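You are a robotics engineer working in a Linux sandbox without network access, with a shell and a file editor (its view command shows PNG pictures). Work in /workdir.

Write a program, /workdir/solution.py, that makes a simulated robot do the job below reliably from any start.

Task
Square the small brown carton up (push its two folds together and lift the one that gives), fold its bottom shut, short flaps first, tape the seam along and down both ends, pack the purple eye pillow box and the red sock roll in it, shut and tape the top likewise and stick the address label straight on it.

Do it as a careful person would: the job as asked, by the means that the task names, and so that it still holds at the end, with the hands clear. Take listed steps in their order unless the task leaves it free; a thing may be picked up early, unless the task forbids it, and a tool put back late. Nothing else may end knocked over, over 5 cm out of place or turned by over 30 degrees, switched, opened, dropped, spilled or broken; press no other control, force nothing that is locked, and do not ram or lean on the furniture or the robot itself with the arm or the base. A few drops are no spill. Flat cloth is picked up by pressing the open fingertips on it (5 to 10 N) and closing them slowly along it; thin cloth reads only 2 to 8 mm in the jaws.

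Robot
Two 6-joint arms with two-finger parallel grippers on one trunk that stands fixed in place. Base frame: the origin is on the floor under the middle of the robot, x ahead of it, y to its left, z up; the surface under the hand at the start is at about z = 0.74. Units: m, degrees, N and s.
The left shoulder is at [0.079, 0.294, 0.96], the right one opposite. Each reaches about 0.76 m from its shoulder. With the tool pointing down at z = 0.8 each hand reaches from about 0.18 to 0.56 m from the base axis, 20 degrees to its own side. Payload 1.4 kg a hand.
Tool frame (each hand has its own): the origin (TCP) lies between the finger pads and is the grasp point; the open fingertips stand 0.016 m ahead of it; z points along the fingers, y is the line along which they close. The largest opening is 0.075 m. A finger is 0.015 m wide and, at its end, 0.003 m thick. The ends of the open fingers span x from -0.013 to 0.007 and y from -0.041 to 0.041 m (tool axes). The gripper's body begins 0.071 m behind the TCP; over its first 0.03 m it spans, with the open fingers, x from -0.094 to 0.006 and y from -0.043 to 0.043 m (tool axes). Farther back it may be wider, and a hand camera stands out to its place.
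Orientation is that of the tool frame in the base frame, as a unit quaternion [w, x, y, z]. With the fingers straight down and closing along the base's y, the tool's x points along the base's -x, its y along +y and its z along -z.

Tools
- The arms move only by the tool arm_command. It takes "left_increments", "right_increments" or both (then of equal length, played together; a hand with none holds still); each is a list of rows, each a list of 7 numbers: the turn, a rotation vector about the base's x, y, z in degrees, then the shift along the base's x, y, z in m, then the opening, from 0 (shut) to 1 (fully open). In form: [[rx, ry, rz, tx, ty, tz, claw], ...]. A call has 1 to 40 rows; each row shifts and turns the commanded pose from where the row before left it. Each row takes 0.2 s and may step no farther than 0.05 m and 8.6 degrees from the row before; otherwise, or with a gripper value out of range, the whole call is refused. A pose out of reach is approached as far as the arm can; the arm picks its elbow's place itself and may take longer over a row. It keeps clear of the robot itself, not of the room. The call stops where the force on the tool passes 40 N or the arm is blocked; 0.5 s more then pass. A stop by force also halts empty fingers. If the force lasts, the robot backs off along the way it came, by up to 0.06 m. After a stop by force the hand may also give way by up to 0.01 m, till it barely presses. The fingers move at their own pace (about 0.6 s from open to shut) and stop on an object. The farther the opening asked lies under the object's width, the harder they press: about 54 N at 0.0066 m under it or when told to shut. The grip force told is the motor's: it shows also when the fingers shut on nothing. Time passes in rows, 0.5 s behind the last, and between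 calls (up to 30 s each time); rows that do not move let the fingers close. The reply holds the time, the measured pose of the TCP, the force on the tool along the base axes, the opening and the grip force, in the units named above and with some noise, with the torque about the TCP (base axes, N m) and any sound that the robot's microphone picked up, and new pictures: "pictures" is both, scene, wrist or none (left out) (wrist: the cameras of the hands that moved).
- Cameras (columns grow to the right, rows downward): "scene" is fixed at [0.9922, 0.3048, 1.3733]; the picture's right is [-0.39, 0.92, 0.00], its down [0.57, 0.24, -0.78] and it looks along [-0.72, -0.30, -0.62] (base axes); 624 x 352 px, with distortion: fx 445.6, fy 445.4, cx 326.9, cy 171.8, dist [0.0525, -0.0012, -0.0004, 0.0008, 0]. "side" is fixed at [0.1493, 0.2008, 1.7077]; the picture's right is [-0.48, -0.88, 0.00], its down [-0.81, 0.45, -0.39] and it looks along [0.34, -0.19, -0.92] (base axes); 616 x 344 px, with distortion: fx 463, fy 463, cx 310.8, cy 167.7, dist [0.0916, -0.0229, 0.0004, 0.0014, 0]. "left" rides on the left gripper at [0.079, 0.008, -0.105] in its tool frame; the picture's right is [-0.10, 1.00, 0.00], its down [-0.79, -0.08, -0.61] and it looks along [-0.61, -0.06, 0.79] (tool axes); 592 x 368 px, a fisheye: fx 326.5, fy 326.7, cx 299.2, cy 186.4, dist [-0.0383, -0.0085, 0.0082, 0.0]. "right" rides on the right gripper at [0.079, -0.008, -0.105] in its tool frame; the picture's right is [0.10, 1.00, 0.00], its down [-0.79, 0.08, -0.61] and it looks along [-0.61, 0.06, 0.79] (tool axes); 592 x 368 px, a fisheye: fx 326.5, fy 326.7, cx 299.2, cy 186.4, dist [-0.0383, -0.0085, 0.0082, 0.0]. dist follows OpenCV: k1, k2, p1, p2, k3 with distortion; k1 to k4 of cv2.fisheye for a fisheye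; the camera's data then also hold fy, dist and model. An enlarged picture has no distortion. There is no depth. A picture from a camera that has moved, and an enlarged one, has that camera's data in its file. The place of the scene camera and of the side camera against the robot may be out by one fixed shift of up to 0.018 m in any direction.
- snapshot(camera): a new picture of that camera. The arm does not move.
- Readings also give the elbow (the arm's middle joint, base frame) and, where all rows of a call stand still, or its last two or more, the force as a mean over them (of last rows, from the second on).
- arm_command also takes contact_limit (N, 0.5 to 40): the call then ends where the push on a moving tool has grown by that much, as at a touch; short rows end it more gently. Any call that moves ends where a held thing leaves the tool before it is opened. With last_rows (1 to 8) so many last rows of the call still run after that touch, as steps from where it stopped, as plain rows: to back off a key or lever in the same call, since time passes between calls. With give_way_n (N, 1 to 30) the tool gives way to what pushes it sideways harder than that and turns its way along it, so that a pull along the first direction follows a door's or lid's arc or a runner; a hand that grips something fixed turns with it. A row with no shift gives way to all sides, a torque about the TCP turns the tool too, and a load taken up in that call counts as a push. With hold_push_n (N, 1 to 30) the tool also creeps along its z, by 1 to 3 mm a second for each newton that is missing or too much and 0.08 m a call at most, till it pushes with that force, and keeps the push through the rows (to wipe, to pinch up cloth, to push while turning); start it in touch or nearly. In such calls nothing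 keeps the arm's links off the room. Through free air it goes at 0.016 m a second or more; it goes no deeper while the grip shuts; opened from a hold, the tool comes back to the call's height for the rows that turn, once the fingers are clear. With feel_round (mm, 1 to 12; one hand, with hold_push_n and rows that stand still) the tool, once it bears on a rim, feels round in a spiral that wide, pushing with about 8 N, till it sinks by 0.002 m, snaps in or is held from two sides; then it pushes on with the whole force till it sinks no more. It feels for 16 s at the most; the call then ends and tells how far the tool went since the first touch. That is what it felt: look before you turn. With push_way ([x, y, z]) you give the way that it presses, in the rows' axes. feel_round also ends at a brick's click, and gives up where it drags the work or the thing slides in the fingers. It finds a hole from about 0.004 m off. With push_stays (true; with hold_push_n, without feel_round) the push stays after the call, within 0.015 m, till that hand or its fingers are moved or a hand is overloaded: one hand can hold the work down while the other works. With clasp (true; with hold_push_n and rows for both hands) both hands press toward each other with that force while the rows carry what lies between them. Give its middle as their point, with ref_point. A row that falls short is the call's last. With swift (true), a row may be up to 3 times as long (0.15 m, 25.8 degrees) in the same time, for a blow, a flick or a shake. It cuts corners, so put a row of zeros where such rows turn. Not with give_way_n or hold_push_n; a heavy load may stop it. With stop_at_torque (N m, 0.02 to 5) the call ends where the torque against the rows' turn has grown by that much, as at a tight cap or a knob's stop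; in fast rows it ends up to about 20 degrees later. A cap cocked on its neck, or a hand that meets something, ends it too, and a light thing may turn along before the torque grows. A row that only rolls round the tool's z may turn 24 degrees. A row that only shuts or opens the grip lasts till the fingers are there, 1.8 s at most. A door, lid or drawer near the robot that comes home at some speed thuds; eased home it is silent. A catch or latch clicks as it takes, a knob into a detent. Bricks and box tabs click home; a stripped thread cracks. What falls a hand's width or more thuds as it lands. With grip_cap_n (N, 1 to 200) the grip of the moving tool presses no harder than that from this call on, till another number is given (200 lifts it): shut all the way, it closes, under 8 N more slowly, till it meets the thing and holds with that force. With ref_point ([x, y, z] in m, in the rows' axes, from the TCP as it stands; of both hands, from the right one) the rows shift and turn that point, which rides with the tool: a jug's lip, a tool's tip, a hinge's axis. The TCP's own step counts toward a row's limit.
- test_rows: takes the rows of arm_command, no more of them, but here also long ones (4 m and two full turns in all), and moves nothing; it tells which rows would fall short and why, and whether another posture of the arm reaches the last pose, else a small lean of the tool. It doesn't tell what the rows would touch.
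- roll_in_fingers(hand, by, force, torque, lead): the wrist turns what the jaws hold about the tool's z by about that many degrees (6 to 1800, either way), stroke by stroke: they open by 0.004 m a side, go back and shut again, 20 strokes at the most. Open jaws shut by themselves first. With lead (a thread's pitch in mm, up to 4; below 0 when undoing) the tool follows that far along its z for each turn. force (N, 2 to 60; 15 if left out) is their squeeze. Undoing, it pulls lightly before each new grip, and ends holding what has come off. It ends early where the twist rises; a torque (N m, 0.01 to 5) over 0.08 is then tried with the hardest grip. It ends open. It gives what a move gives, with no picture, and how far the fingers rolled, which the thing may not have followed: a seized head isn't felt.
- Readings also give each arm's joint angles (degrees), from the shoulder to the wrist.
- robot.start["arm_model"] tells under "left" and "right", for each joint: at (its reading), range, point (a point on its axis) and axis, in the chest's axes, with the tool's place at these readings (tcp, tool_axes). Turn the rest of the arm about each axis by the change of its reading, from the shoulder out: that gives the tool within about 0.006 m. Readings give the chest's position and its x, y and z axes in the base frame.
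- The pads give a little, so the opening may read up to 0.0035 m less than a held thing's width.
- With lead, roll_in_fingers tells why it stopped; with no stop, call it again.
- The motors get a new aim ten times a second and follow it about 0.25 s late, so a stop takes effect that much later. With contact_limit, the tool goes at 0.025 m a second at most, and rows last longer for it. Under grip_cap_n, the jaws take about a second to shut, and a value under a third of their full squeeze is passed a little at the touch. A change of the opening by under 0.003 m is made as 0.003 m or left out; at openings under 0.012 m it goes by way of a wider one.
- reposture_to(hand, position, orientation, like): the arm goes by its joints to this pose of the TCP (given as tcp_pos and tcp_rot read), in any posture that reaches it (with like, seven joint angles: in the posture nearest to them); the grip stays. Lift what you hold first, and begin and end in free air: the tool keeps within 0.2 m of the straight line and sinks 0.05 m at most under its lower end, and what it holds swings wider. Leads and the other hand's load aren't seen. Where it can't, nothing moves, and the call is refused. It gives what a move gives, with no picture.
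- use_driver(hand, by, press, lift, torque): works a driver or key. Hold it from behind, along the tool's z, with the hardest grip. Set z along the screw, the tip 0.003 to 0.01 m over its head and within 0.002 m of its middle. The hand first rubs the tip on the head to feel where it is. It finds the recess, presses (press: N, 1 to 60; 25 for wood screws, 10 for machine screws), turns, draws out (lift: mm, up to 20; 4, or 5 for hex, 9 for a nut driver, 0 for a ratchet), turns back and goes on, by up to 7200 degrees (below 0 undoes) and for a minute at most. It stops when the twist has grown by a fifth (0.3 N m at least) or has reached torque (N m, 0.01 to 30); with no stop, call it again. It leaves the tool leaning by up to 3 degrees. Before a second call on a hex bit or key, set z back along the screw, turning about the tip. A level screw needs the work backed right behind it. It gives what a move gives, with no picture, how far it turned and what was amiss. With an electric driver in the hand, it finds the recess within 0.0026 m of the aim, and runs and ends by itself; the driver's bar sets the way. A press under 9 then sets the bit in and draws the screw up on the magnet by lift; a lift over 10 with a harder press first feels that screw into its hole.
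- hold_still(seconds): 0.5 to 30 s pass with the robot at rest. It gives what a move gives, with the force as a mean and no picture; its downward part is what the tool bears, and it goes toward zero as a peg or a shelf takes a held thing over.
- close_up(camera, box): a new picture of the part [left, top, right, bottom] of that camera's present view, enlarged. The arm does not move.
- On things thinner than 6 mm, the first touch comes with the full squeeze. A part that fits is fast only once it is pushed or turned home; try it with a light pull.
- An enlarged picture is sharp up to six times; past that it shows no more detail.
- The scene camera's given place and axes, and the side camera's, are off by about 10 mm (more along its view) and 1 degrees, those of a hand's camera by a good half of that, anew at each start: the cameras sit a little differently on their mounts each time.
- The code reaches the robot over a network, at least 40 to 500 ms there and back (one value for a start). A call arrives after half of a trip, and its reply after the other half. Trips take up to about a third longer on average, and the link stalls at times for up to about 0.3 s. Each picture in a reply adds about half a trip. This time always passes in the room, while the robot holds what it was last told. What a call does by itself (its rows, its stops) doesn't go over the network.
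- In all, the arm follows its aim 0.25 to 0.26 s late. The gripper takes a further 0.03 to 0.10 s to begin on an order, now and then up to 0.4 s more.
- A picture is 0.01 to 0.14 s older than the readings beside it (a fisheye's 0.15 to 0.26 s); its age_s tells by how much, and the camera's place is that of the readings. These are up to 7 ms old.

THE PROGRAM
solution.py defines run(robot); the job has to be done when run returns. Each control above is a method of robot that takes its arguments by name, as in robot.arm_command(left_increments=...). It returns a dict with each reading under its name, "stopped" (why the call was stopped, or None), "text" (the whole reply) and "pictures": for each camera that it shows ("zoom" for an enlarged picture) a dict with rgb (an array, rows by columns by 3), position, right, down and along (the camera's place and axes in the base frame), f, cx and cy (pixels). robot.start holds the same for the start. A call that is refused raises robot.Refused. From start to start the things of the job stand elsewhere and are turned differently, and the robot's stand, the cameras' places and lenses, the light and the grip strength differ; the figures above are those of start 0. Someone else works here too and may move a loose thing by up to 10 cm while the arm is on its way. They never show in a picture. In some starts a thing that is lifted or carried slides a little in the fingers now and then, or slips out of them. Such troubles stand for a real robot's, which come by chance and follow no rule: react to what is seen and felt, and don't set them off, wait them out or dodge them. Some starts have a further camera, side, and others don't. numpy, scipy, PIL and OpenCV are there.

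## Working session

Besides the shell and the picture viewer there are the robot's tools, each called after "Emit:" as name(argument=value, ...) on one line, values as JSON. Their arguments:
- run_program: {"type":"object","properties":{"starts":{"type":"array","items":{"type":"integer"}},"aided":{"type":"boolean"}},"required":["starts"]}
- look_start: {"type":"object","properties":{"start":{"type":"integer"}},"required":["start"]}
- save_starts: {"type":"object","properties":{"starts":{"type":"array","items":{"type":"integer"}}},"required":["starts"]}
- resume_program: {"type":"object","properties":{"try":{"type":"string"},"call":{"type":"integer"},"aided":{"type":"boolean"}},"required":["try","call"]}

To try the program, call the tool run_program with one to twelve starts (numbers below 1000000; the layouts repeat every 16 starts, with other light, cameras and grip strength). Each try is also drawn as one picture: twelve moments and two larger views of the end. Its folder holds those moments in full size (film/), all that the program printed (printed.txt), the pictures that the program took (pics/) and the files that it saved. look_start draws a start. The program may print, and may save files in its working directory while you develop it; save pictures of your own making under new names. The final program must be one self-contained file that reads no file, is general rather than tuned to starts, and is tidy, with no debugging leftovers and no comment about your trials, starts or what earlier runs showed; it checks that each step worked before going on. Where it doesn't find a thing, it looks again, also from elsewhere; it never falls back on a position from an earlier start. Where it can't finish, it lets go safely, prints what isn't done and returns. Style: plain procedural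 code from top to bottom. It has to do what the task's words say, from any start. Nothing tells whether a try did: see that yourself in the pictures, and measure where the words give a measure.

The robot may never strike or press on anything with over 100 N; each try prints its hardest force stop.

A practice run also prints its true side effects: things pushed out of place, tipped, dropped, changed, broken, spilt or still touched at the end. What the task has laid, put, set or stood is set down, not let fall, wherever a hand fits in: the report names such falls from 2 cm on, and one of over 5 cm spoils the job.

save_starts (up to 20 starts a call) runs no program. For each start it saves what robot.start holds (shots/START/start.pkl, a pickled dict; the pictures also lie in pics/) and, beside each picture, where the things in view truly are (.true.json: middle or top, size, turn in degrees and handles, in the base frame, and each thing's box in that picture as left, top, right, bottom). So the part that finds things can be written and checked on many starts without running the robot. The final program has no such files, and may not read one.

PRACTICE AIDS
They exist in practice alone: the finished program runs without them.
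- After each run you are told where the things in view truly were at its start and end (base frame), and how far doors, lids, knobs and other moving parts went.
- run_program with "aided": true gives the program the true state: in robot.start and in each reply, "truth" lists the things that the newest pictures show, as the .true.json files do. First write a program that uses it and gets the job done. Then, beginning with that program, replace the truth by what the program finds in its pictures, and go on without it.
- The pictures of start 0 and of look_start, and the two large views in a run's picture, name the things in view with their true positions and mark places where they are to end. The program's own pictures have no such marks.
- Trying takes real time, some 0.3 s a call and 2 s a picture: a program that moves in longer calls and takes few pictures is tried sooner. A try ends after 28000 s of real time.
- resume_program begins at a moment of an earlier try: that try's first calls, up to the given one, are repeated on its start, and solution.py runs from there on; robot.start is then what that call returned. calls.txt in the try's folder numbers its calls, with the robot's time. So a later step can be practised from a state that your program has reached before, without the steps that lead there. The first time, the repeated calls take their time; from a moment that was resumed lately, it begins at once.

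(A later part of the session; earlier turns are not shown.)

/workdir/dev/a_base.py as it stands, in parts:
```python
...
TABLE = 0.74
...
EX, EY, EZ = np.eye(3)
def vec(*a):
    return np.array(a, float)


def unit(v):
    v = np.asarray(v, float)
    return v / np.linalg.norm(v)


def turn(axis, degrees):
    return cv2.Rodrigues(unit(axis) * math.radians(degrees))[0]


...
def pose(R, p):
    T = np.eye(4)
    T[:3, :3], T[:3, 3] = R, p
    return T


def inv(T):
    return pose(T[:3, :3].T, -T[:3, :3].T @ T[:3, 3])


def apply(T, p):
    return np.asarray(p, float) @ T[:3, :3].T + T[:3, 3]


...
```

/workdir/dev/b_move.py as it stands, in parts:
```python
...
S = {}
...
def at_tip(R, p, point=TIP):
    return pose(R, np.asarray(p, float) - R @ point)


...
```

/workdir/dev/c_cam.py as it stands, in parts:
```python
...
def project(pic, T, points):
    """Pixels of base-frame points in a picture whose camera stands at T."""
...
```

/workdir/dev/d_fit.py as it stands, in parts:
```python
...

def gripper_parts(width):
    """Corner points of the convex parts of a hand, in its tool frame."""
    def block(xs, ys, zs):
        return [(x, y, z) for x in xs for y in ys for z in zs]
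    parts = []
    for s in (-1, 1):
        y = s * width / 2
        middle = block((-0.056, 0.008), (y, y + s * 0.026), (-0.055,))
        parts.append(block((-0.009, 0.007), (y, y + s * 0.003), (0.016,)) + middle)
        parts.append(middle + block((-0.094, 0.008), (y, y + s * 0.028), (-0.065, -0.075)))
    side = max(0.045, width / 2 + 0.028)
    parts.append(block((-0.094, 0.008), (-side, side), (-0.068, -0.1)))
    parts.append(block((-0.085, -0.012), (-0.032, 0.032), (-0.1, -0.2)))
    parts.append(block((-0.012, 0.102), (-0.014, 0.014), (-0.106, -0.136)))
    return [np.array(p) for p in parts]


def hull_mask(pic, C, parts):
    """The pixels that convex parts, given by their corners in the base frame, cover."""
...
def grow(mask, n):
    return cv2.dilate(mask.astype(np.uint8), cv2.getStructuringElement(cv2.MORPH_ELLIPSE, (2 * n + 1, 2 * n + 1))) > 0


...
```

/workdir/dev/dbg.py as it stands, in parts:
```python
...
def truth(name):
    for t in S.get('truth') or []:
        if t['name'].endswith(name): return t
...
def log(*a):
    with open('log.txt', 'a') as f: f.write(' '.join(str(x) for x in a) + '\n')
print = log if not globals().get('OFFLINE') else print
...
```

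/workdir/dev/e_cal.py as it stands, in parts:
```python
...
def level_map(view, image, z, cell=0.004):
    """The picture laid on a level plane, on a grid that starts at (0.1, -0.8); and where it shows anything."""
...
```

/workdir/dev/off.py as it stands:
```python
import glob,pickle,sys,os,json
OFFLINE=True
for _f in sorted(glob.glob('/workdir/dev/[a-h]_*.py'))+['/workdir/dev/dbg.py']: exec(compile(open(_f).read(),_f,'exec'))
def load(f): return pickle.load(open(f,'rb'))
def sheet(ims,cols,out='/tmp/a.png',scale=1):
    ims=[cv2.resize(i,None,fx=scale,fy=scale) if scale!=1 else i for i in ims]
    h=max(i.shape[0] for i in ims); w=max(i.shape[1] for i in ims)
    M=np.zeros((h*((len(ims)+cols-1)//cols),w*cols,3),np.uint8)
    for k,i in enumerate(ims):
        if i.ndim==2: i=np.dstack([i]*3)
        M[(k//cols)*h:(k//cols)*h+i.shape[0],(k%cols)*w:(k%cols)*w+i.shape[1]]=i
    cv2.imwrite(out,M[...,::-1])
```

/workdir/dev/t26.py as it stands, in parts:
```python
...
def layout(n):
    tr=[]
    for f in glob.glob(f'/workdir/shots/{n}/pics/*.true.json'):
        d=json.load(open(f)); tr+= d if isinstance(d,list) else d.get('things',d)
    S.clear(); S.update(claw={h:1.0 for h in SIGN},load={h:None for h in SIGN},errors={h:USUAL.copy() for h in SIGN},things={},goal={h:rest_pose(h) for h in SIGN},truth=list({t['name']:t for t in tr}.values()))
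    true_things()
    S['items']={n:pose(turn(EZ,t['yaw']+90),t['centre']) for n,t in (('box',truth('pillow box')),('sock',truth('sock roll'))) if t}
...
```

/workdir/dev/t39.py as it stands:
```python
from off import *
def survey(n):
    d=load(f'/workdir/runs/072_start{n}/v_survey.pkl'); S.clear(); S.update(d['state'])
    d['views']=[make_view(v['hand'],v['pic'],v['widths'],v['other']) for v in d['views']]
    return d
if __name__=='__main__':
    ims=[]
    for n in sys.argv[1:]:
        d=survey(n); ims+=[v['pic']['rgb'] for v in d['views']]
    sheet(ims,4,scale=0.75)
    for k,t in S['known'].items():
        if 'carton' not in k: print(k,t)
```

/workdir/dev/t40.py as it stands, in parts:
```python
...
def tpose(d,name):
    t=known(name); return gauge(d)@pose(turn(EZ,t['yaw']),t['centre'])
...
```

```bash
cd /workdir/dev && python3 - <<'E'
s=open('d_fit.py').read()
s=s.replace('''def gripper_parts(width):
    """Corner points of the convex parts of a hand, in its tool frame."""
    def block(xs, ys, zs):
        return [(x, y, z) for x in xs for y in ys for z in zs]
    parts = []''','''def block(xs, ys, zs):
    return list(itertools.product(xs, ys, zs))


def gripper_parts(width):
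    """Corner points of the convex parts of a hand, in its tool frame."""
    parts = []''')
open('d_fit.py','w').write(s)
E
cat > e_find.py <<'E'


# ---------------------------------------------------------------- finding the loose things
# Each thing's frame has x along its length and z up. The gun's x runs from the handle to the roller,
# the label's from its free end to its far end.

def brick(*half):
    return block(*[(-h, h) for h in half])


def disc(x, y, radius, zs):
    return [(x + radius * math.cos(a), y + radius * math.sin(a), z) for a in np.arange(16) * math.pi / 8 for z in zs]


SHAPES = dict(box=[("purple", brick(0.0625, 0.026, 0.018))],
              sock=[("red", brick(0.058, 0.013, 0.008) + brick(0.047, 0.026, 0.009) + brick(0.047, 0.015, 0.02))],
              gun=[("red", block((-0.153, -0.029), (-0.029, -0.004), (-0.014, 0.014))),
                   ("orange", disc(0.0355, 0.009, 0.0545, (-0.023, 0.025))), ("red", disc(0.0355, 0.009, 0.037, (0.027,)))],
              label=[("dark", block((-0.033, 0.085), (-0.06, 0.06), (-0.075, -0.001))), ("light", block((-0.057, 0.057), (-0.038, 0.038), (0,)))])
LEVELS = dict(box=0.018, sock=0.02, gun=0.029, label=0.075)
LANDMARKS = dict(box=("purple", 0, 0, 0.06), sock=("red", 0, 0, 0.07), gun=("orange", 0.0355, 0.009, 0.08), label=("dark", 0.026, 0, 0.12))


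def colours(view):
    """For each colour of the things, how much each pixel has it, from -1 to 1; 0 where the arms hide it."""
    if "colours" not in view:
        red, blue = (view["tint"] - S["brown"][view["hand"]]).transpose(2, 0, 1)
        bright = cv2.GaussianBlur(view["pic"]["rgb"], (0, 0), 0.7).max(2).astype(np.float32)
        grey = np.minimum(0.2 - np.abs(red + 0.22), 0.25 - np.abs(blue - 0.35)) / 0.05
        light = (bright / np.percentile(bright[view["hidden"] == 0], 85) - 0.58) / 0.12
        found = dict(purple=np.minimum((blue - 0.55) / 0.12, (0.22 - np.abs(red)) / 0.06), red=(red - 0.38) / 0.15,
                     orange=np.minimum((-0.22 - blue) / 0.12, (0.55 - red) / 0.1), dark=np.minimum(-light, grey), light=light)
        view["colours"] = {name: np.clip(c, -1, 1) * (1 - view["hidden"]) for name, c in found.items()}
    return view["colours"]


def likeness(views, name, T):
    """How many more pixels speak for a thing at T than against it, how many show, and how many it covers."""
    total = np.zeros(3)
    for view in views:
        outlines = [project(view["pic"], view["C"], apply(T, points)) for _, points in SHAPES[name]]
        low = np.clip(np.vstack(outlines).min(0), -200, 800).astype(int) - 1
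        size = np.clip(np.vstack(outlines).max(0), -200, 800).astype(int) + 2 - low
        canvas = np.zeros(size[::-1], np.uint8)
        for k, outline in enumerate(outlines):
            cv2.fillConvexPoly(canvas, cv2.convexHull(((outline - low) * 16).astype(np.int32)), k + 1, shift=4)
        total[2] += np.count_nonzero(canvas)
        u, v = np.maximum(low, 0)
        canvas = canvas[v - low[1]:max(0, view["hidden"].shape[0] - low[1]), u - low[0]:max(0, view["hidden"].shape[1] - low[0])]
        window = np.s_[v:v + canvas.shape[0], u:u + canvas.shape[1]]
        total[0] += sum(colours(view)[colour][window][canvas == k + 1].sum() for k, (colour, _) in enumerate(SHAPES[name]))
        total[1] += (1 - view["hidden"][window])[canvas > 0].sum()
    return total


def climb(worth, x, steps, halvings):
    """Moves the numbers x to where they are worth the most, in ever smaller steps."""
    x, best = np.array(x, float), worth(x)
    for k in range(halvings):
        moves = [s * d / 2 ** k for d in np.diag(steps) for s in (1, -1)]
        for _ in range(12):
            last = best
            for d in moves:
                value = worth(x + d)
                if value > best:
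                    x, best = x + d, value
            if best == last:
                break
    return best, x


def spot(views, name, near=None):
    """The pose of a thing that lies on the table, within 0.13 m of near if that is given; None where it does not show."""
    colour, u, v, size = LANDMARKS[name]
    z = TABLE + LEVELS[name]
    maps = [level_map(view, colours(view)[colour], z) for view in views]
    score = sum(np.maximum(c, 0) * shown for c, shown in maps) / np.maximum(sum(shown for _, shown in maps), 1)
    x, y = np.meshgrid(np.arange(0.1, 0.9, 0.004), np.arange(-0.8, 0.8, 0.004), indexing="ij")
    score *= (x > S["mat"][0] - 0.2) & (x < 0.76) & (np.abs(y - S["mat"][1]) < 0.6)
    if near is not None:
        score *= np.hypot(*(np.stack([x, y]).T - apply(near, (u, v, 0))[:2]).T) < 0.13 + size
    if name == "sock" and "gun" in S["items"]:
        along, side, _ = apply(inv(S["items"]["gun"]), np.stack([x, y, 0 * x + z], -1)).transpose(2, 0, 1)
        score *= (np.hypot(along - 0.0355, side - 0.009) > 0.06) & ((np.abs(along + 0.09) > 0.075) | (np.abs(side + 0.0165) > 0.028))
    score = cv2.GaussianBlur(score.astype(np.float32), (0, 0), size / 0.008)
    if score.max() < 0.03:
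        return None

    def placed(p):
        return at_tip(turn(EZ, p[2]), (p[0], p[1], z), vec(u, v, 0))

    def worth(p):
        return likeness(views, name, placed(p))[0]

    starts = [(x.flat[score.argmax()], y.flat[score.argmax()], yaw) for yaw in range(-90, 90 if name in ("box", "sock") else 270, 15)]
    rough = max((climb(worth, p, (0.012, 0.012, 8), 2) for p in sorted(starts, key=worth)[-4:]), key=lambda found: found[0])
    T = placed(climb(worth, rough[1], (0.003, 0.003, 2), 4)[1])
    speaks, shown, covered = likeness(views, name, T)
    S["why"] = speaks / max(shown, 1), shown / covered
    return T if speaks > 0.2 * shown and shown > 0.4 * covered else None
E
cat > t41.py <<'E'
from t40 import *
ims=[]
for n in (17,18,19,21,24,25,26):
    d=survey(n); V=d['views']; S['items']={}; out=''; t=time.time()
    for name,key,vs,close in (('gun','tape gun',V[2:4],V[7]),('sock','sock roll',V[2:4],V[6]),('box','pillow box',V[:2],V[4]),('label','address label',V[:2],V[5])):
        G=tpose(d,key)@pose(turn(EZ,0 if name=='gun' else 90),(0,0,0))
        for views in (vs,[close]):
            T=spot(views,name)
            if T is None: out+=f' {name} None {np.round(S["why"],2)}'; continue
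            E=inv(G)@T; a=math.degrees(math.atan2(E[1,0],E[0,0])); a=(a+90)%180-90 if name in('box','sock') else a
            out+=f' {name} {(E[:2,3]*1000).round().astype(int)} {a:.1f} {np.round(S["why"],2)}'
            S['items'][name]=T
        im=close['pic']['rgb'].copy()
        for _,p in SHAPES[name]: cv2.polylines(im,[cv2.convexHull(project(close['pic'],close['C'],apply(S['items'].get(name,G),p)).astype(np.int32))],True,(0,255,255),1)
        ims.append(im); out+='\n'
    print(n,round(time.time()-t,1),'\n'+out,end='')
sheet(ims[:12],4,scale=0.75)
E
python3 t41.py
```

```text
17 0.7 
 gun [3 1] 2.3 [0.63 0.94] gun [4 2] 0.8 [0.63 1.  ]
 sock [ 281 -176] 14.3 [0.46 0.74] sock None [0.18 1.  ]
 box [ 1 -3] 0.3 [0.37 0.47] box [ 1 -2] 1.3 [0.29 0.98]
 label [22 20] -89.7 [0.37 0.94] label [-1  2] 0.8 [0.77 0.98]
18 0.7 
 gun [2 1] 0.0 [0.65 0.99] gun [ 3 -1] -0.2 [0.65 0.93]
 sock None [0.17 0.6 ] sock None [0.16 1.  ]
 box None [-0.06  0.3 ] box None [0.17 1.  ]
 label [ 3 -1] -1.0 [0.81 0.91] label None [-0.05  0.99]
19 0.6 
 gun [ 0 -2] 1.2 [0.65 1.  ] gun [-2 -2] -0.3 [0.62 0.91]
 sock None [0.07 0.9 ] sock None [0.15 1.  ]
 box None [0.59 0.1 ] box None [-0.05  0.47]
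 label [-2  2] 0.7 [0.79 0.96] label [-2  5] 1.2 [0.86 1.  ]
21 0.7 
 gun [ 5 -1] -0.9 [0.71 0.97] gun [5 0] -0.9 [0.69 1.  ]
 sock None [0.5  0.16] sock None [0.13 1.  ]
 box None [0.11 0.31] box [-1 -1] -0.4 [0.26 1.  ]
 label [-1  1] -0.1 [0.81 0.99] label [0 3] 0.1 [0.81 0.97]
24 0.7 
 gun [ 1 -1] 1.3 [0.63 1.  ] gun [-2 -1] -0.5 [0.63 0.95]
 sock None [-0.16  0.28] sock None [0.09 1.  ]
 box None [0.21 0.26] box [-1  0] -0.7 [0.28 1.  ]
 label [ 2 -2] 0.3 [0.78 0.9 ] label [1 0] 1.3 [0.82 0.97]
25 0.7 
 gun [3 0] 1.1 [0.59 1.  ] gun [ 2 -1] -0.6 [0.59 0.95]
 sock None [0.16 0.56] sock None [0.09 1.  ]
 box None [-0.12  0.27] box [1 1] 0.1 [0.26 1.  ]
 label [ 1 -1] 0.1 [0.81 0.93] label [-1  2] -0.4 [0.79 0.99]
26 0.6 
 gun [-3  0] 1.0 [0.61 1.  ] gun [ 0 -6] -1.0 [0.64 0.91]
 sock None [0.11 0.98] sock None [0.16 1.  ]
 box None [-0.04  0.29] box None [0.01 0.44]
 label [-1 -2] -0.2 [0.8  0.91] label [-3  1] 0.3 [0.81 0.99]
```

View /tmp/a.png

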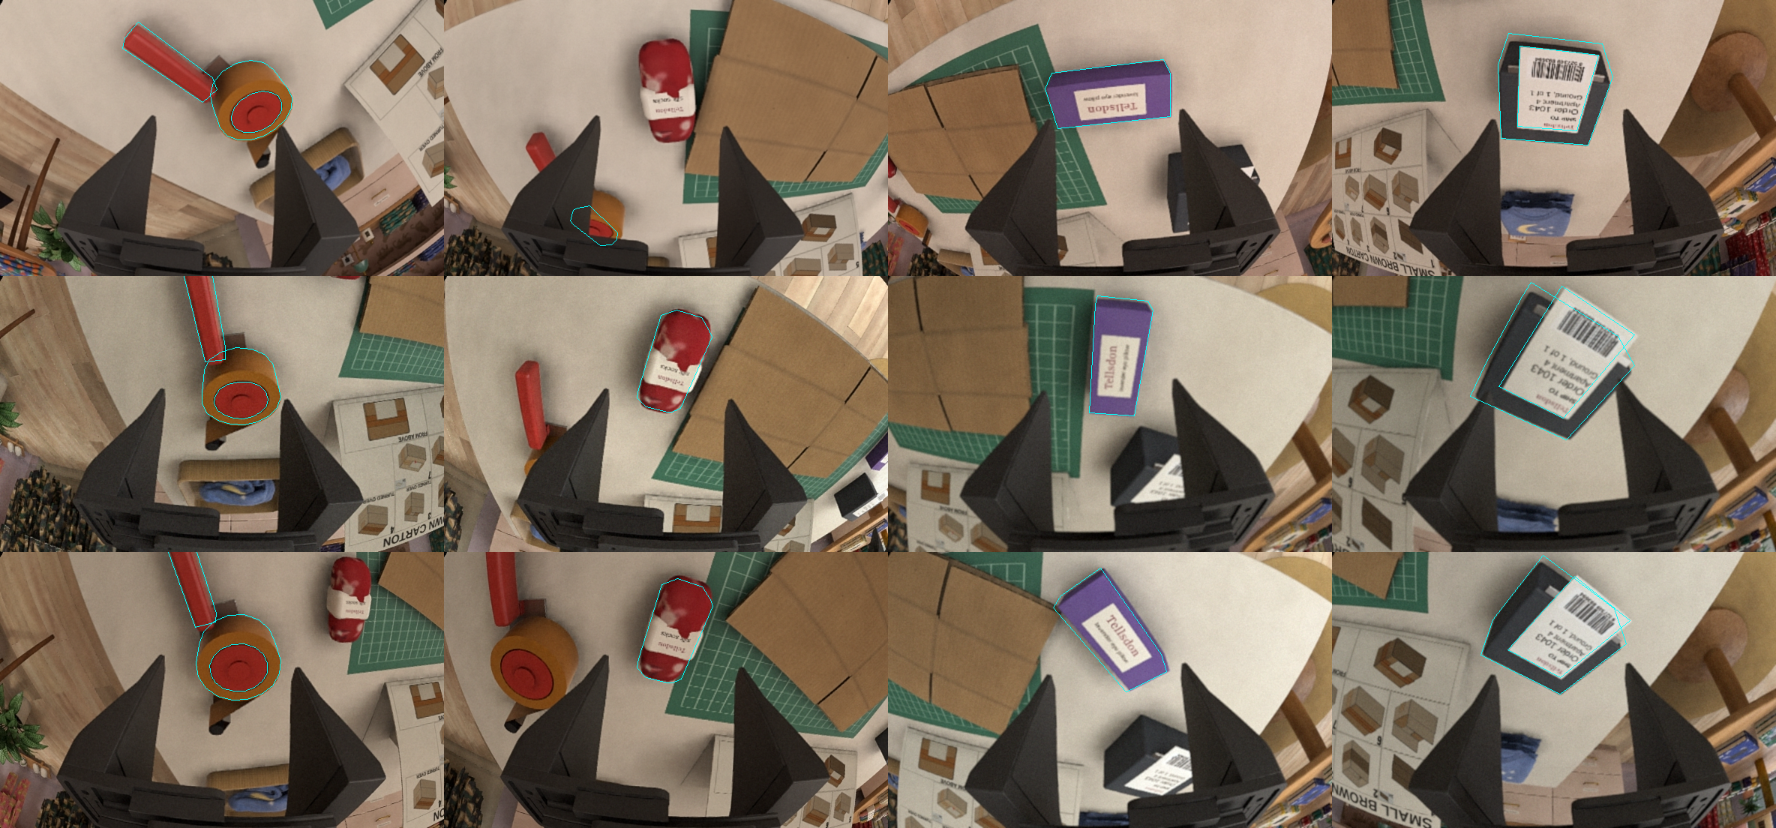

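```bash
cd /workdir/dev && python3 - <<'E'
s=open('e_find.py').read()
s=s.replace('''box=[("purple", brick(0.0625, 0.026, 0.018))],''','''box=[("purple", brick(0.0625, 0.026, 0.018)), ("any", block((-0.041, 0.041), (-0.019, 0.019), (0.018,)))],''')
s=s.replace('''brick(0.047, 0.015, 0.02))],''','''brick(0.047, 0.015, 0.02)),
                    ("any", brick(0.022, 0.026, 0.009) + brick(0.022, 0.015, 0.02))],''')
s=s.replace("dark=np.minimum(-light, grey), light=light)","dark=np.minimum(-light, grey),\n                     light=light / 2, any=0 * light)")
a=s.index('    if score.max() < 0.03:'); 
s=s[:a]+'''    starts = []
    while score.max() > 0.03 and len(starts) < 60:
        peak = x.flat[score.argmax()], y.flat[score.argmax()]
        starts += [(*peak, yaw) for yaw in range(-180, 180, 15)]
        score *= np.hypot(x - peak[0], y - peak[1]) > size
    if not starts:
        return None

    def placed(p):
        return at_tip(turn(EZ, p[2]), (p[0], p[1], z), vec(u, v, 0))

    def worth(p):
        return likeness(views, name, placed(p))[0]

    rough = max((climb(worth, p, (0.012, 0.012, 8), 2) for p in sorted(starts, key=worth)[-8:]), key=lambda found: found[0])
    T = placed(climb(worth, rough[1], (0.003, 0.003, 2), 4)[1])
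    speaks, shown, covered = likeness(views, name, T)
    S["why"] = speaks / max(shown, 1), shown / covered
    return T if speaks > 0.25 * shown and shown > 0.4 * covered else None
'''
open('e_find.py','w').write(s)
E
python3 t41.py; cat > t42.py <<'E'
from t40 import *
ims=[]
for n in (17,18,24):
    d=survey(n); V=d['views']
    for v,c in ((V[5],'dark'),(V[0],'dark'),(V[6],'red'),(V[7],'orange')): ims.append(((colours(v)[c]+1)*127).astype(np.uint8))
sheet(ims,4,scale=0.6)
E
python3 t42.py
```

```text
17 1.1 
 gun [3 1] 2.3 [0.63 0.94] gun [4 2] 0.8 [0.63 1.  ]
 sock None [0.23 0.67] sock [-82  15] -12.7 [0.28 0.66]
 box [ 1 -2] 1.6 [0.57 0.47] box [ 1 -2] 1.3 [0.55 0.98]
 label None [0.22 0.84] label [-1  2] 0.8 [0.75 0.98]
18 1.5 
 gun [2 1] 0.0 [0.65 0.99] gun [ 3 -1] -0.2 [0.65 0.93]
 sock None [0.24 0.78] sock [-87  -1] 4.0 [0.28 0.62]
 box None [0.4  0.29] box [-3  1] -0.2 [0.48 1.  ]
 label [ 3 -1] -1.0 [0.79 0.91] label [2 1] -1.0 [0.83 0.92]
19 1.3 
 gun [ 0 -2] 1.2 [0.65 1.  ] gun [-2 -2] -0.3 [0.62 0.91]
 sock None [0.08 1.  ] sock [ 118 -137] 62.7 [0.44 0.68]
 box None [0.51 0.07] box None [-0.1   0.98]
 label None [0.2  0.99] label [-2  5] 1.2 [0.84 1.  ]
21 1.2 
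 gun [ 5 -1] 0.1 [0.71 0.97] gun [5 0] -0.9 [0.69 1.  ]
 sock None [0.21 0.8 ] sock None [0.23 0.91]
 box None [0.61 0.03] box [-1  0] -0.9 [0.53 1.  ]
 label [-1  1] -0.1 [0.79 0.99] label [0 3] 0.1 [0.79 0.97]
24 1.2 
 gun [ 1 -1] 1.3 [0.63 1.  ] gun [-2 -1] -0.5 [0.63 0.95]
 sock [-98 222] 70.3 [0.3  0.79] sock None [0.25 0.56]
 box None [0.54 0.04] box [-1  0] 0.3 [0.53 1.  ]
 label [ 2 -2] 0.0 [0.76 0.9 ] label [1 0] 1.3 [0.8  0.97]
25 1.2 
 gun [3 0] 1.1 [0.59 1.  ] gun [ 2 -1] -0.6 [0.59 0.95]
 sock None [0.08 1.  ] sock None [0.15 0.95]
 box None [0.13 0.16] box None [-0.    0.79]
 label [ 1 -1] -1.1 [0.79 0.92] label [-1  2] -0.4 [0.77 0.99]
26 1.1 
 gun [-3  0] 1.0 [0.61 1.  ] gun [ 0 -6] -1.0 [0.64 0.91]
 sock None [0.08 1.  ] sock [-78  24] -30.2 [0.36 0.57]
 box None [-0.13  0.16] box None [0.15 0.97]
 label [-1 -2] -0.2 [0.78 0.91] label [-3  1] 0.3 [0.79 0.99]
```

View /tmp/a.png

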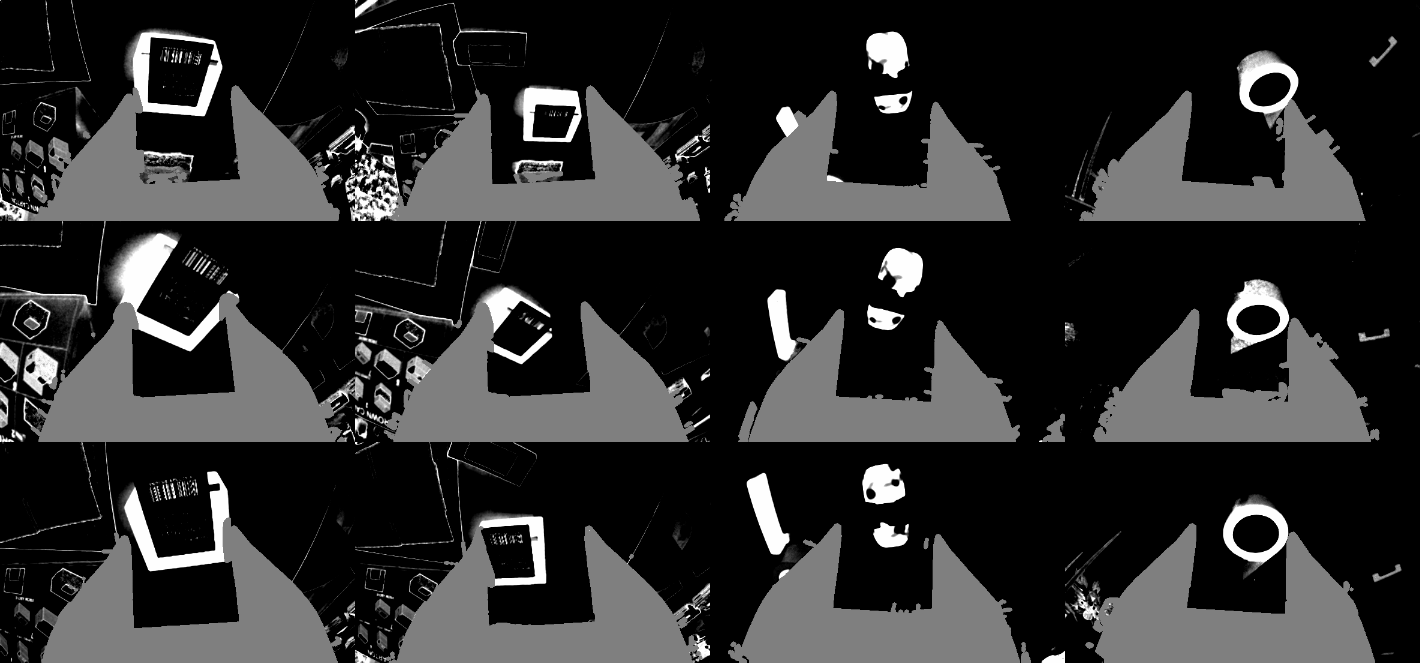

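```bash
cd /workdir/dev && python3 - <<'E'
s=open('e_find.py').read()
s=s.replace('''("any", block((-0.041, 0.041), (-0.019, 0.019), (0.018,)))],''','''("light", block((-0.038, 0.038), (-0.017, 0.017), (0.018,)))],''')
s=s.replace('''("any", brick(0.022, 0.026, 0.009) + brick(0.022, 0.015, 0.02))],''','''("light", block((-0.02, 0.02), (-0.022, 0.022), (0.018,)))],''')
a=s.index('LANDMARKS'); b=s.index('def climb')
s=s[:a]+'''

def colours(view):
    """For each colour of the things, how much each pixel speaks for it or against it; 0 where the arms hide it."""
    if "colours" not in view:
        red, blue = (view["tint"] - S["brown"][view["hand"]]).transpose(2, 0, 1)
        bright = cv2.GaussianBlur(view["pic"]["rgb"], (0, 0), 0.7).max(2).astype(np.float32)
        grey = np.minimum(0.2 - np.abs(red + 0.22), 0.25 - np.abs(blue - 0.35)) / 0.05
        dark = np.minimum((0.53 - bright / np.percentile(bright[view["hidden"] == 0], 75)) / 0.08, grey)
        found = dict(purple=np.minimum((blue - 0.55) / 0.12, (0.22 - np.abs(red)) / 0.06), red=(red - 0.38) / 0.15,
                     orange=np.minimum((-0.22 - blue) / 0.12, (0.55 - red) / 0.1), dark=dark)
        found["light"] = -0.5 * np.clip(np.max(list(found.values()), 0), 0, 1)
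        view["colours"] = {name: np.clip(c, -0.6, 1) * (1 - view["hidden"]) for name, c in found.items()}
    return view["colours"]


def paint(outlines, size):
    """Each pixel's topmost outline, counted from 1."""
    canvas = np.zeros(size[::-1], np.uint8)
    for k, outline in enumerate(outlines):
        cv2.fillConvexPoly(canvas, cv2.convexHull((outline * 16).astype(np.int32)), k + 1, shift=4)
    return canvas


def likeness(views, name, T):
    """How much the pixels speak for a thing at T, how many of its coloured ones show, and how many it has."""
    total = np.zeros(3)
    for view in views:
        outlines = [np.clip(project(view["pic"], view["C"], apply(T, points)), -200, 800) for _, points in SHAPES[name]]
        low = np.vstack(outlines).min(0).astype(int) - 1
        canvas = paint([o - low for o in outlines], np.vstack(outlines).max(0).astype(int) + 2 - low)
        (u, v), (rows, columns) = np.maximum(low, 0), view["hidden"].shape
        within = canvas[v - low[1]:max(0, rows - low[1]), u - low[0]:max(0, columns - low[0])]
        window = np.s_[v:v + within.shape[0], u:u + within.shape[1]]
        for k, (colour, _) in enumerate(SHAPES[name], 1):
            total[0] += colours(view)[colour][window][within == k].sum()
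            if colour != "light":
                total[1:] += (1 - view["hidden"][window][within == k]).sum(), np.count_nonzero(canvas == k)
    return total


'''+s[b:]
a=s.index('def spot')
s=s[:a]+'''def spot(views, name, near=None):
    """The pose of a thing that lies on the table, within 0.14 m of near if that is given; None where it does not show."""
    z = TABLE + LEVELS[name]
    x, y = np.meshgrid(np.arange(0.1, 0.9, 0.004), np.arange(-0.8, 0.8, 0.004), indexing="ij")
    possible = (x > S["mat"][0] - 0.2) & (x < 0.78) & (np.abs(y - S["mat"][1]) < 0.6)
    if near is not None:
        possible &= np.hypot(x - near[0, 3], y - near[1, 3]) < 0.14
    if name == "sock" and "gun" in S["items"]:
        along, side, _ = apply(inv(S["items"]["gun"]), np.stack([x, y, 0 * x + z], -1)).transpose(2, 0, 1)
        possible &= (np.hypot(along - 0.0355, side - 0.009) > 0.07) & ((np.abs(along + 0.09) > 0.085) | (np.abs(side + 0.0165) > 0.033))
    maps = []
    for colour, points in SHAPES[name]:
        laid = [level_map(view, colours(view)[colour], z + 0.7 * np.max(points, 0)[2]) for view in views]
        maps.append((sum(c * shown for c, shown in laid) / np.maximum(sum(shown for _, shown in laid), 1)).astype(np.float32))
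    starts = []
    for yaw in range(-90, 90 if name in ("box", "sock") else 270, 12):
        canvas = paint([(np.array(points) @ turn(EZ, yaw).T)[:, 1::-1] / 0.004 + 40 for _, points in SHAPES[name]], (81, 81))
        total = possible * sum(cv2.filter2D(m, -1, (canvas == k).astype(np.float32)) for k, m in enumerate(maps, 1))
        starts.append((x.flat[total.argmax()], y.flat[total.argmax()], yaw))

    def placed(p):
        return pose(turn(EZ, p[2]), (p[0], p[1], z))

    def worth(p):
        return likeness(views, name, placed(p))[0]

    rough = max((climb(worth, p, (0.008, 0.008, 6), 1) for p in sorted(starts, key=worth)[-5:]), key=lambda found: found[0])
    T = placed(climb(worth, rough[1], (0.004, 0.004, 3), 4)[1])
    speaks, shown, covered = likeness(views, name, T)
    S["why"] = speaks / max(shown, 1), shown / covered
    return T if speaks > 0.35 * shown and shown > 0.4 * covered else None
'''
open('e_find.py','w').write(s)
E
python3 t41.py
```

```text
17 3.0 
 gun [4 2] 1.3 [0.69 0.94] gun [3 1] 1.3 [0.67 1.  ]
 sock None [0.42 0.36] sock [-1  3] -0.1 [0.61 1.  ]
 box [ 1 -2] 1.1 [0.79 0.54] box [ 1 -2] 1.8 [0.83 0.97]
 label [3 0] -0.2 [0.66 0.89] label [3 1] -0.2 [0.57 0.95]
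18 3.0 
 gun [3 1] 1.7 [0.69 0.99] gun [ 2 -1] -0.2 [0.69 0.93]
 sock [-1  0] -1.0 [0.53 0.65] sock [-1  1] -1.3 [0.58 1.  ]
 box None [0.76 0.26] box [-3  1] 0.0 [0.8 1. ]
 label [ 4 -2] -1.7 [0.67 0.84] label [3 1] -0.2 [0.74 0.82]
19 3.2 
 gun [ 0 -2] 1.5 [0.7 1. ] gun [-1 -3] 1.5 [0.66 0.92]
 sock [-3 -1] -1.1 [0.49 0.85] sock [-4  0] -2.6 [0.57 1.  ]
 box [-1  3] 1.0 [0.75 0.68] box [2 4] 1.0 [0.8 1. ]
 label [0 2] 0.6 [0.7  0.93] label [-1  5] 1.0 [0.76 1.  ]
21 3.0 
 gun [ 5 -1] -0.6 [0.75 0.97] gun [4 0] -0.6 [0.73 1.  ]
 sock [1 2] -2.4 [0.44 0.42] sock [-2  0] -2.8 [0.54 1.  ]
 box [ 1 -1] -1.9 [0.78 0.5 ] box [0 0] -1.1 [0.81 0.99]
 label [0 1] -0.0 [0.62 0.97] label [0 3] 0.7 [0.55 0.94]
24 3.0 
 gun [0 0] 0.3 [0.67 1.  ] gun [-3 -1] -0.5 [0.68 0.95]
 sock [-102  230] 69.3 [0.59 0.71] sock [1 1] -0.5 [0.53 1.  ]
 box [-2 -1] -0.2 [0.8 0.4] box [-1 -1] -1.7 [0.82 1.  ]
 label [ 3 -2] 0.3 [0.56 0.82] label [3 0] 1.4 [0.68 0.91]
25 3.1 
 gun [3 0] 1.9 [0.64 1.  ] gun [ 2 -1] 0.4 [0.64 0.96]
 sock [-1  1] 3.1 [0.45 0.63] sock [-2  1] -0.6 [0.52 1.  ]
 box [-2 -1] -1.1 [0.74 0.71] box [1 1] 0.0 [0.81 1.  ]
 label [ 2 -1] 0.1 [0.63 0.86] label [0 1] 0.1 [0.56 0.99]
26 3.1 
 gun [-4  0] 1.0 [0.66 1.  ] gun [ 0 -5] -0.8 [0.69 0.91]
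 sock [-4 -1] -1.7 [0.52 0.98] sock [-5  2] -1.7 [0.58 1.  ]
 box None [0.8  0.26] box [-2  4] -1.2 [0.81 0.99]
 label [ 0 -3] 0.3 [0.66 0.88] label [-2  1] 0.3 [0.68 0.97]
```

View /tmp/a.png

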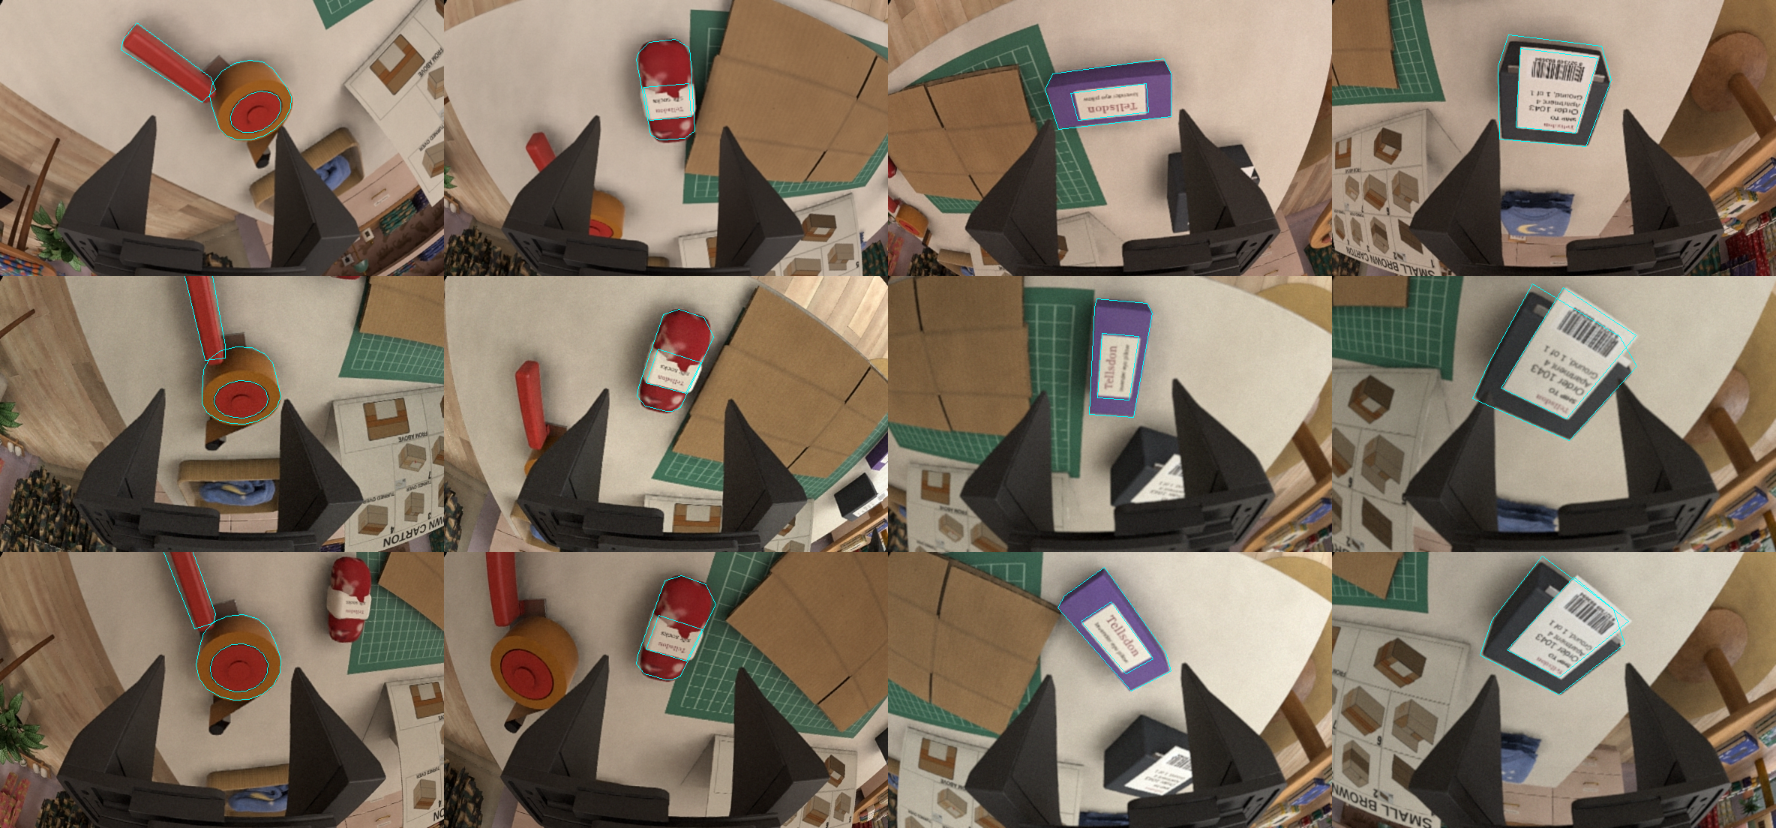

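```bash
cd /workdir/dev && python3 - <<'E'
s=open('e_find.py').read()
a=s.index('    if name == "sock" and "gun"'); b=s.index('    maps = []')
s=s[:a]+'''    for view in views:
        gun = [apply(S["items"]["gun"], points) for _, points in SHAPES["gun"] if "gun" in S["items"]]
        colours(view)["wool"] = colours(view)["red"] * ~grow(hull_mask(view["pic"], view["C"], gun), 6)
'''+s[b:]
s=s.replace('sock=[("red",','sock=[("wool",')
open('e_find.py','w').write(s)
E
python3 t41.py | grep sock; cat t26.py t34.py t35.py t36.py
```

```text
 sock None [0.42 0.36] sock [-1  3] -0.1 [0.61 1.  ]
 sock [-1  0] -1.0 [0.53 0.65] sock [-1  1] -1.3 [0.58 1.  ]
 sock [-3 -1] -1.1 [0.49 0.85] sock [-4  0] -2.6 [0.57 1.  ]
 sock [1 2] -2.4 [0.44 0.42] sock [-2  0] -2.8 [0.54 1.  ]
 sock None [0.39 0.23] sock [1 1] -0.5 [0.53 1.  ]
 sock [-1  1] 3.1 [0.45 0.63] sock [-2  1] -0.6 [0.52 1.  ]
 sock [-4 -1] -1.7 [0.52 0.98] sock [-5  2] -1.7 [0.58 1.  ]
from off import *
import time
def layout(n):
    tr=[]
    for f in glob.glob(f'/workdir/shots/{n}/pics/*.true.json'):
        d=json.load(open(f)); tr+= d if isinstance(d,list) else d.get('things',d)
    S.clear(); S.update(claw={h:1.0 for h in SIGN},load={h:None for h in SIGN},errors={h:USUAL.copy() for h in SIGN},things={},goal={h:rest_pose(h) for h in SIGN},truth=list({t['name']:t for t in tr}.values()))
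    true_things()
    S['items']={n:pose(turn(EZ,t['yaw']+90),t['centre']) for n,t in (('box',truth('pillow box')),('sock',truth('sock roll'))) if t}
if __name__=='__main__':
  for n in range(16):
    layout(n)
    out=[]
    for x,y in ((0.40,-0.05),(0.44,-0.05),(0.48,-0.05)):
        S['things'].pop('leaflet',None)
        note_carton(pose(turn(EZ,90+52),(x,y,0.792)),90,[90]*4+[0]*4)
        for h,name,side in (('left','box',1),('right','sock',-1)):
            if name not in S['items']: continue
            t=time.time(); r,G,K,way=plan_pack(h,name,side)
            out.append((round(r,2),K is not None and (round(math.degrees(math.asin(K[0,2]))),round(K[0,3]*1000))))
    print(n,{k:(v[:2,3].round(2).tolist(),round(heading(v))) for k,v in S['items'].items()},out,round(time.time()-t,1))
from t26 import *
import sys
for n in range(16):
    layout(n); t=truth('leaflet'); c=truth('small brown carton')
    if sys.argv[1]=='a': print(n,t and (t['centre'],t['size'],t['yaw']),c and c['centre'])
layout(0); S['things']={}
H=gun_grip(1,15)
for foot in ([0.585] if sys.argv[1]=='a' else [0.63]):
  print('foot',foot)
  for x,y in ((0.425,-0.07),(0.425,-0.04),(0.445,-0.07),(0.445,-0.04),(0.445,-0.01),(0.465,-0.04),(0.465,-0.01)):
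    out=[]
    for yaw in (34,39,44,49,54):
        S['things']['leaflet']=[(pose(turn(EY,20),(foot+0.012+0.048,0.0,0.873)),vec(0.012,0.21,0.145))]
        note_carton(pose(turn(EZ,90+yaw),(x,y,0.792)),90,[90.]*8); r=plan_tape(seam(),H)
        out.append('%5.2f(%d,%d)%s'%(r[0],r[1],r[2],'f' if abs(S['why'][0]-r[0])<0.011 else 'a' if abs(S['why'][1]-r[0])<0.011 else 'n'))
    print(x,'%5.2f'%y,' | '.join(out),flush=True)
from t26 import *
import sys
layout(0); S['things']={}
H=gun_grip(1,15)
S['things']['leaflet']=[(pose(turn(EY,20),(0.567+0.012+0.048,-0.049,0.873)),vec(0.012,0.21,0.145))]
for y in map(float,sys.argv[1:]):
  for x in (0.39,0.41,0.43,0.45):
    out=[]
    for yaw in (20,26,32,38,44):
        note_carton(pose(turn(EZ,90+yaw),(x,y,0.792)),90,[90.]*8); r=plan_tape(seam(),H)
        out.append('%5.2f(%d,%d)%s'%(r[0],r[1],r[2],'f' if abs(S['why'][0]-r[0])<0.011 else 'a' if abs(S['why'][1]-r[0])<0.011 else 'n'))
    print(x,'%5.2f'%y,' | '.join(out),flush=True)
from t26 import *
import sys
layout(0); S['things']={}
H=gun_grip(1,15)
S['things']['leaflet']=[(pose(turn(EY,20),(0.567+0.012+0.048,-0.049,0.873)),vec(0.012,0.21,0.145))]
def attempt(f):
    try: return f()
    except Trouble: S['rated']=-1
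for y in map(float,sys.argv[1:]):
    for x in (0.40,0.435):
        out=[]
        for yaw in (24,33,42):
            t=time.time(); r=[]
            note_carton(pose(turn(EZ,90+yaw),(x,y,0.792)),90,[90.]*4+[0]*4); S['claw'].update(left=1.0,right=1.0)
            pair=flap_pair(True); attempt(lambda:best_pair({h: short_ways(h, k, 154) for h, k in pair.items()}, (45, 90, 120))); r.append(S['rated'])
            r+= [plan_pack('left','box',1)[0],plan_pack('right','sock',-1)[0]]
            note_carton(flaps=[90.]*4+[0,90,0,90]); S['claw'].update(left=0.0,right=0.0)
            pl=flap_pair(False); w=attempt(lambda:best_pair({h: long_ways(h, k, pl,-0.045) for h, k in pl.items()}, (45, 90))); r.append(S['rated'])
            if w: attempt(lambda:hold_way(w['left'])); r.append(S['rated'])
            out.append('%-30s'%' '.join('%5.2f'%v for v in r))
        print(x,'%5.2f'%y,'|'.join(out),round(time.time()-t),flush=True)
```

```bash
cd /workdir/dev && cat > t43.py <<'E'
from t26 import *
import pickle
for n in range(16):
    layout(n); f=lambda k:(lambda t:t and (np.round(t['centre'][:2],2).tolist(),round(t['yaw'])))(truth(k))
    st=load(f'/workdir/shots/{n}/start.pkl')
    b = truth('back wall'); a = truth('left wall')
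    p=None
    if a and b:
        d=np.array(a['centre']) - b['centre']; m = np.array(b['centre']) + unit(d * (1, 1, 0)) * 0.075; p=np.round([m[0], m[1], math.degrees(math.atan2(d[1], d[0])) - 90],2).tolist()
    print(n,'flat',p,'leaf',f('leaflet'),'gun',f('tape gun'),'sock',f('sock roll'),'box',f('pillow box'),'lab',f('address label'))
print({t['name'] for t in S['truth']})
for n in (17,18,19,21,23,24,25,26): print(n,open(f'/workdir/runs/072_start{n}/log.txt').readline().strip()[:150])
E
python3 t43.py; ls ../shots | tr '\n' ' '
```

```text
0 flat [0.44, -0.06, 0.0] leaf None gun ([0.46, -0.45], 5) sock ([0.37, -0.32], -86) box ([0.34, 0.28], -84) lab ([0.52, 0.3], -90)
1 flat [0.46, -0.08, -9.97] leaf None gun None sock ([0.42, -0.3], -84) box ([0.43, 0.22], 174) lab ([0.58, 0.33], -94)
2 flat [0.38, 0.05, 0.62] leaf None gun None sock ([0.37, -0.18], -87) box ([0.36, 0.34], 92) lab ([0.5, 0.44], -105)
3 flat [0.4, 0.07, -23.93] leaf None gun None sock ([0.46, -0.2], -94) box ([0.37, 0.35], -47) lab ([0.54, 0.45], -113)
4 flat [0.44, -0.06, 0.0] leaf None gun None sock ([0.37, -0.32], -86) box ([0.4, 0.3], -106) lab ([0.52, 0.3], -90)
5 flat [0.47, 0.0, -8.7] leaf None gun None sock ([0.44, -0.25], -108) box ([0.43, 0.28], -179) lab ([0.53, 0.34], -80)
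6 flat [0.44, -0.01, 0.0] leaf ([0.72, 0.07], -90) gun None sock ([0.35, -0.27], -105) box ([0.33, 0.36], 143) lab ([0.52, 0.36], -90)
7 flat [0.52, 0.1, -19.22] leaf None gun None sock ([0.5, -0.16], -109) box ([0.54, 0.47], 68) lab ([0.68, 0.47], -86)
8 flat [0.43, -0.01, 8.09] leaf ([0.74, -0.01], -84) gun ([0.44, -0.42], 6) sock ([0.33, -0.27], 106) box ([0.33, 0.27], -22) lab ([0.48, 0.32], -78)
9 flat [0.37, 0.1, 0.0] leaf None gun ([0.48, -0.31], 26) sock ([0.39, -0.14], -99) box ([0.37, 0.39], 14) lab ([0.5, 0.44], -90)
10 flat [0.42, -0.02, 13.74] leaf None gun None sock ([0.47, -0.28], -69) box ([0.33, 0.25], 46) lab ([0.45, 0.28], -86)
11 flat [0.46, -0.04, -4.35] leaf None gun None sock ([0.4, -0.26], -85) box ([0.39, 0.29], 25) lab ([0.52, 0.37], -100)
12 flat [0.5, 0.06, 20.59] leaf None gun ([0.5, -0.29], 1) sock ([0.38, -0.16], 64) box ([0.52, 0.32], 91) lab ([0.6, 0.48], -102)
13 flat [0.42, -0.03, 20.19] leaf None gun None sock ([0.46, -0.31], -52) box ([0.31, 0.26], 169) lab ([0.48, 0.31], -119)
14 flat [0.39, 0.09, -5.9] leaf None gun None sock ([0.41, -0.16], 87) box ([0.42, 0.46], 153) lab ([0.56, 0.48], -79)
15 flat [0.33, -0.04, 10.28] leaf ([0.66, -0.05], -90) gun None sock ([0.43, -0.25], -85) box ([0.31, 0.28], 47) lab ([0.46, 0.34], -108)
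{'purple eye pillow box', 'small brown carton left wall', 'small brown carton back wall', 'carton leaflet', 'small brown carton right top flap', 'small brown carton back top flap', 'address label', 'label feeder', 'small brown carton front top flap', 'small brown carton left top flap', 'red sock roll', 'small brown carton front bottom flap', 'small brown carton inside', 'small brown carton left bottom flap', 'small brown carton back bottom flap', 'small brown carton'}
17 place [  0.4781  -0.0837 -10.2805] off [ 0.0131 -0.0036 -0.3084] mat [ 0.508 -0.064] [8, 8] 115
18 place [0.3814 0.0589 1.5826] off [0.0012 0.0049 0.9632] mat [0.444 0.092] [8, 8] 106
19 place [  0.3933   0.0713 -23.6564] off [-0.0041  0.0027  0.2747] mat [0.44 0.04] [8, 8] 116
21 place [ 0.4755  0.0111 -7.8057] off [0.0012 0.007  0.8934] mat [ 0.544 -0.004] [8, 8] 110
23 place [  0.5264   0.0982 -19.8655] off [ 0.0027 -0.0056 -0.6484] mat [0.544 0.084] [8, 8] 114
24 place [ 0.4309 -0.014   7.8089] off [ 0.0024 -0.0022 -0.2774] mat [ 0.444 -0.012] [8, 8] 122
25 place [ 0.3602  0.1018 -0.1278] off [-0.0058 -0.0012 -0.1278] mat [0.44  0.088] [8, 8] 111
26 place [ 0.4195 -0.0186 13.9414] off [-0.0027  0.0055  0.2051] mat [ 0.444 -0.004] [8, 8] 100
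0 1 10 11 12 13 14 15 2 3 4 5 6 7 8 9 
```

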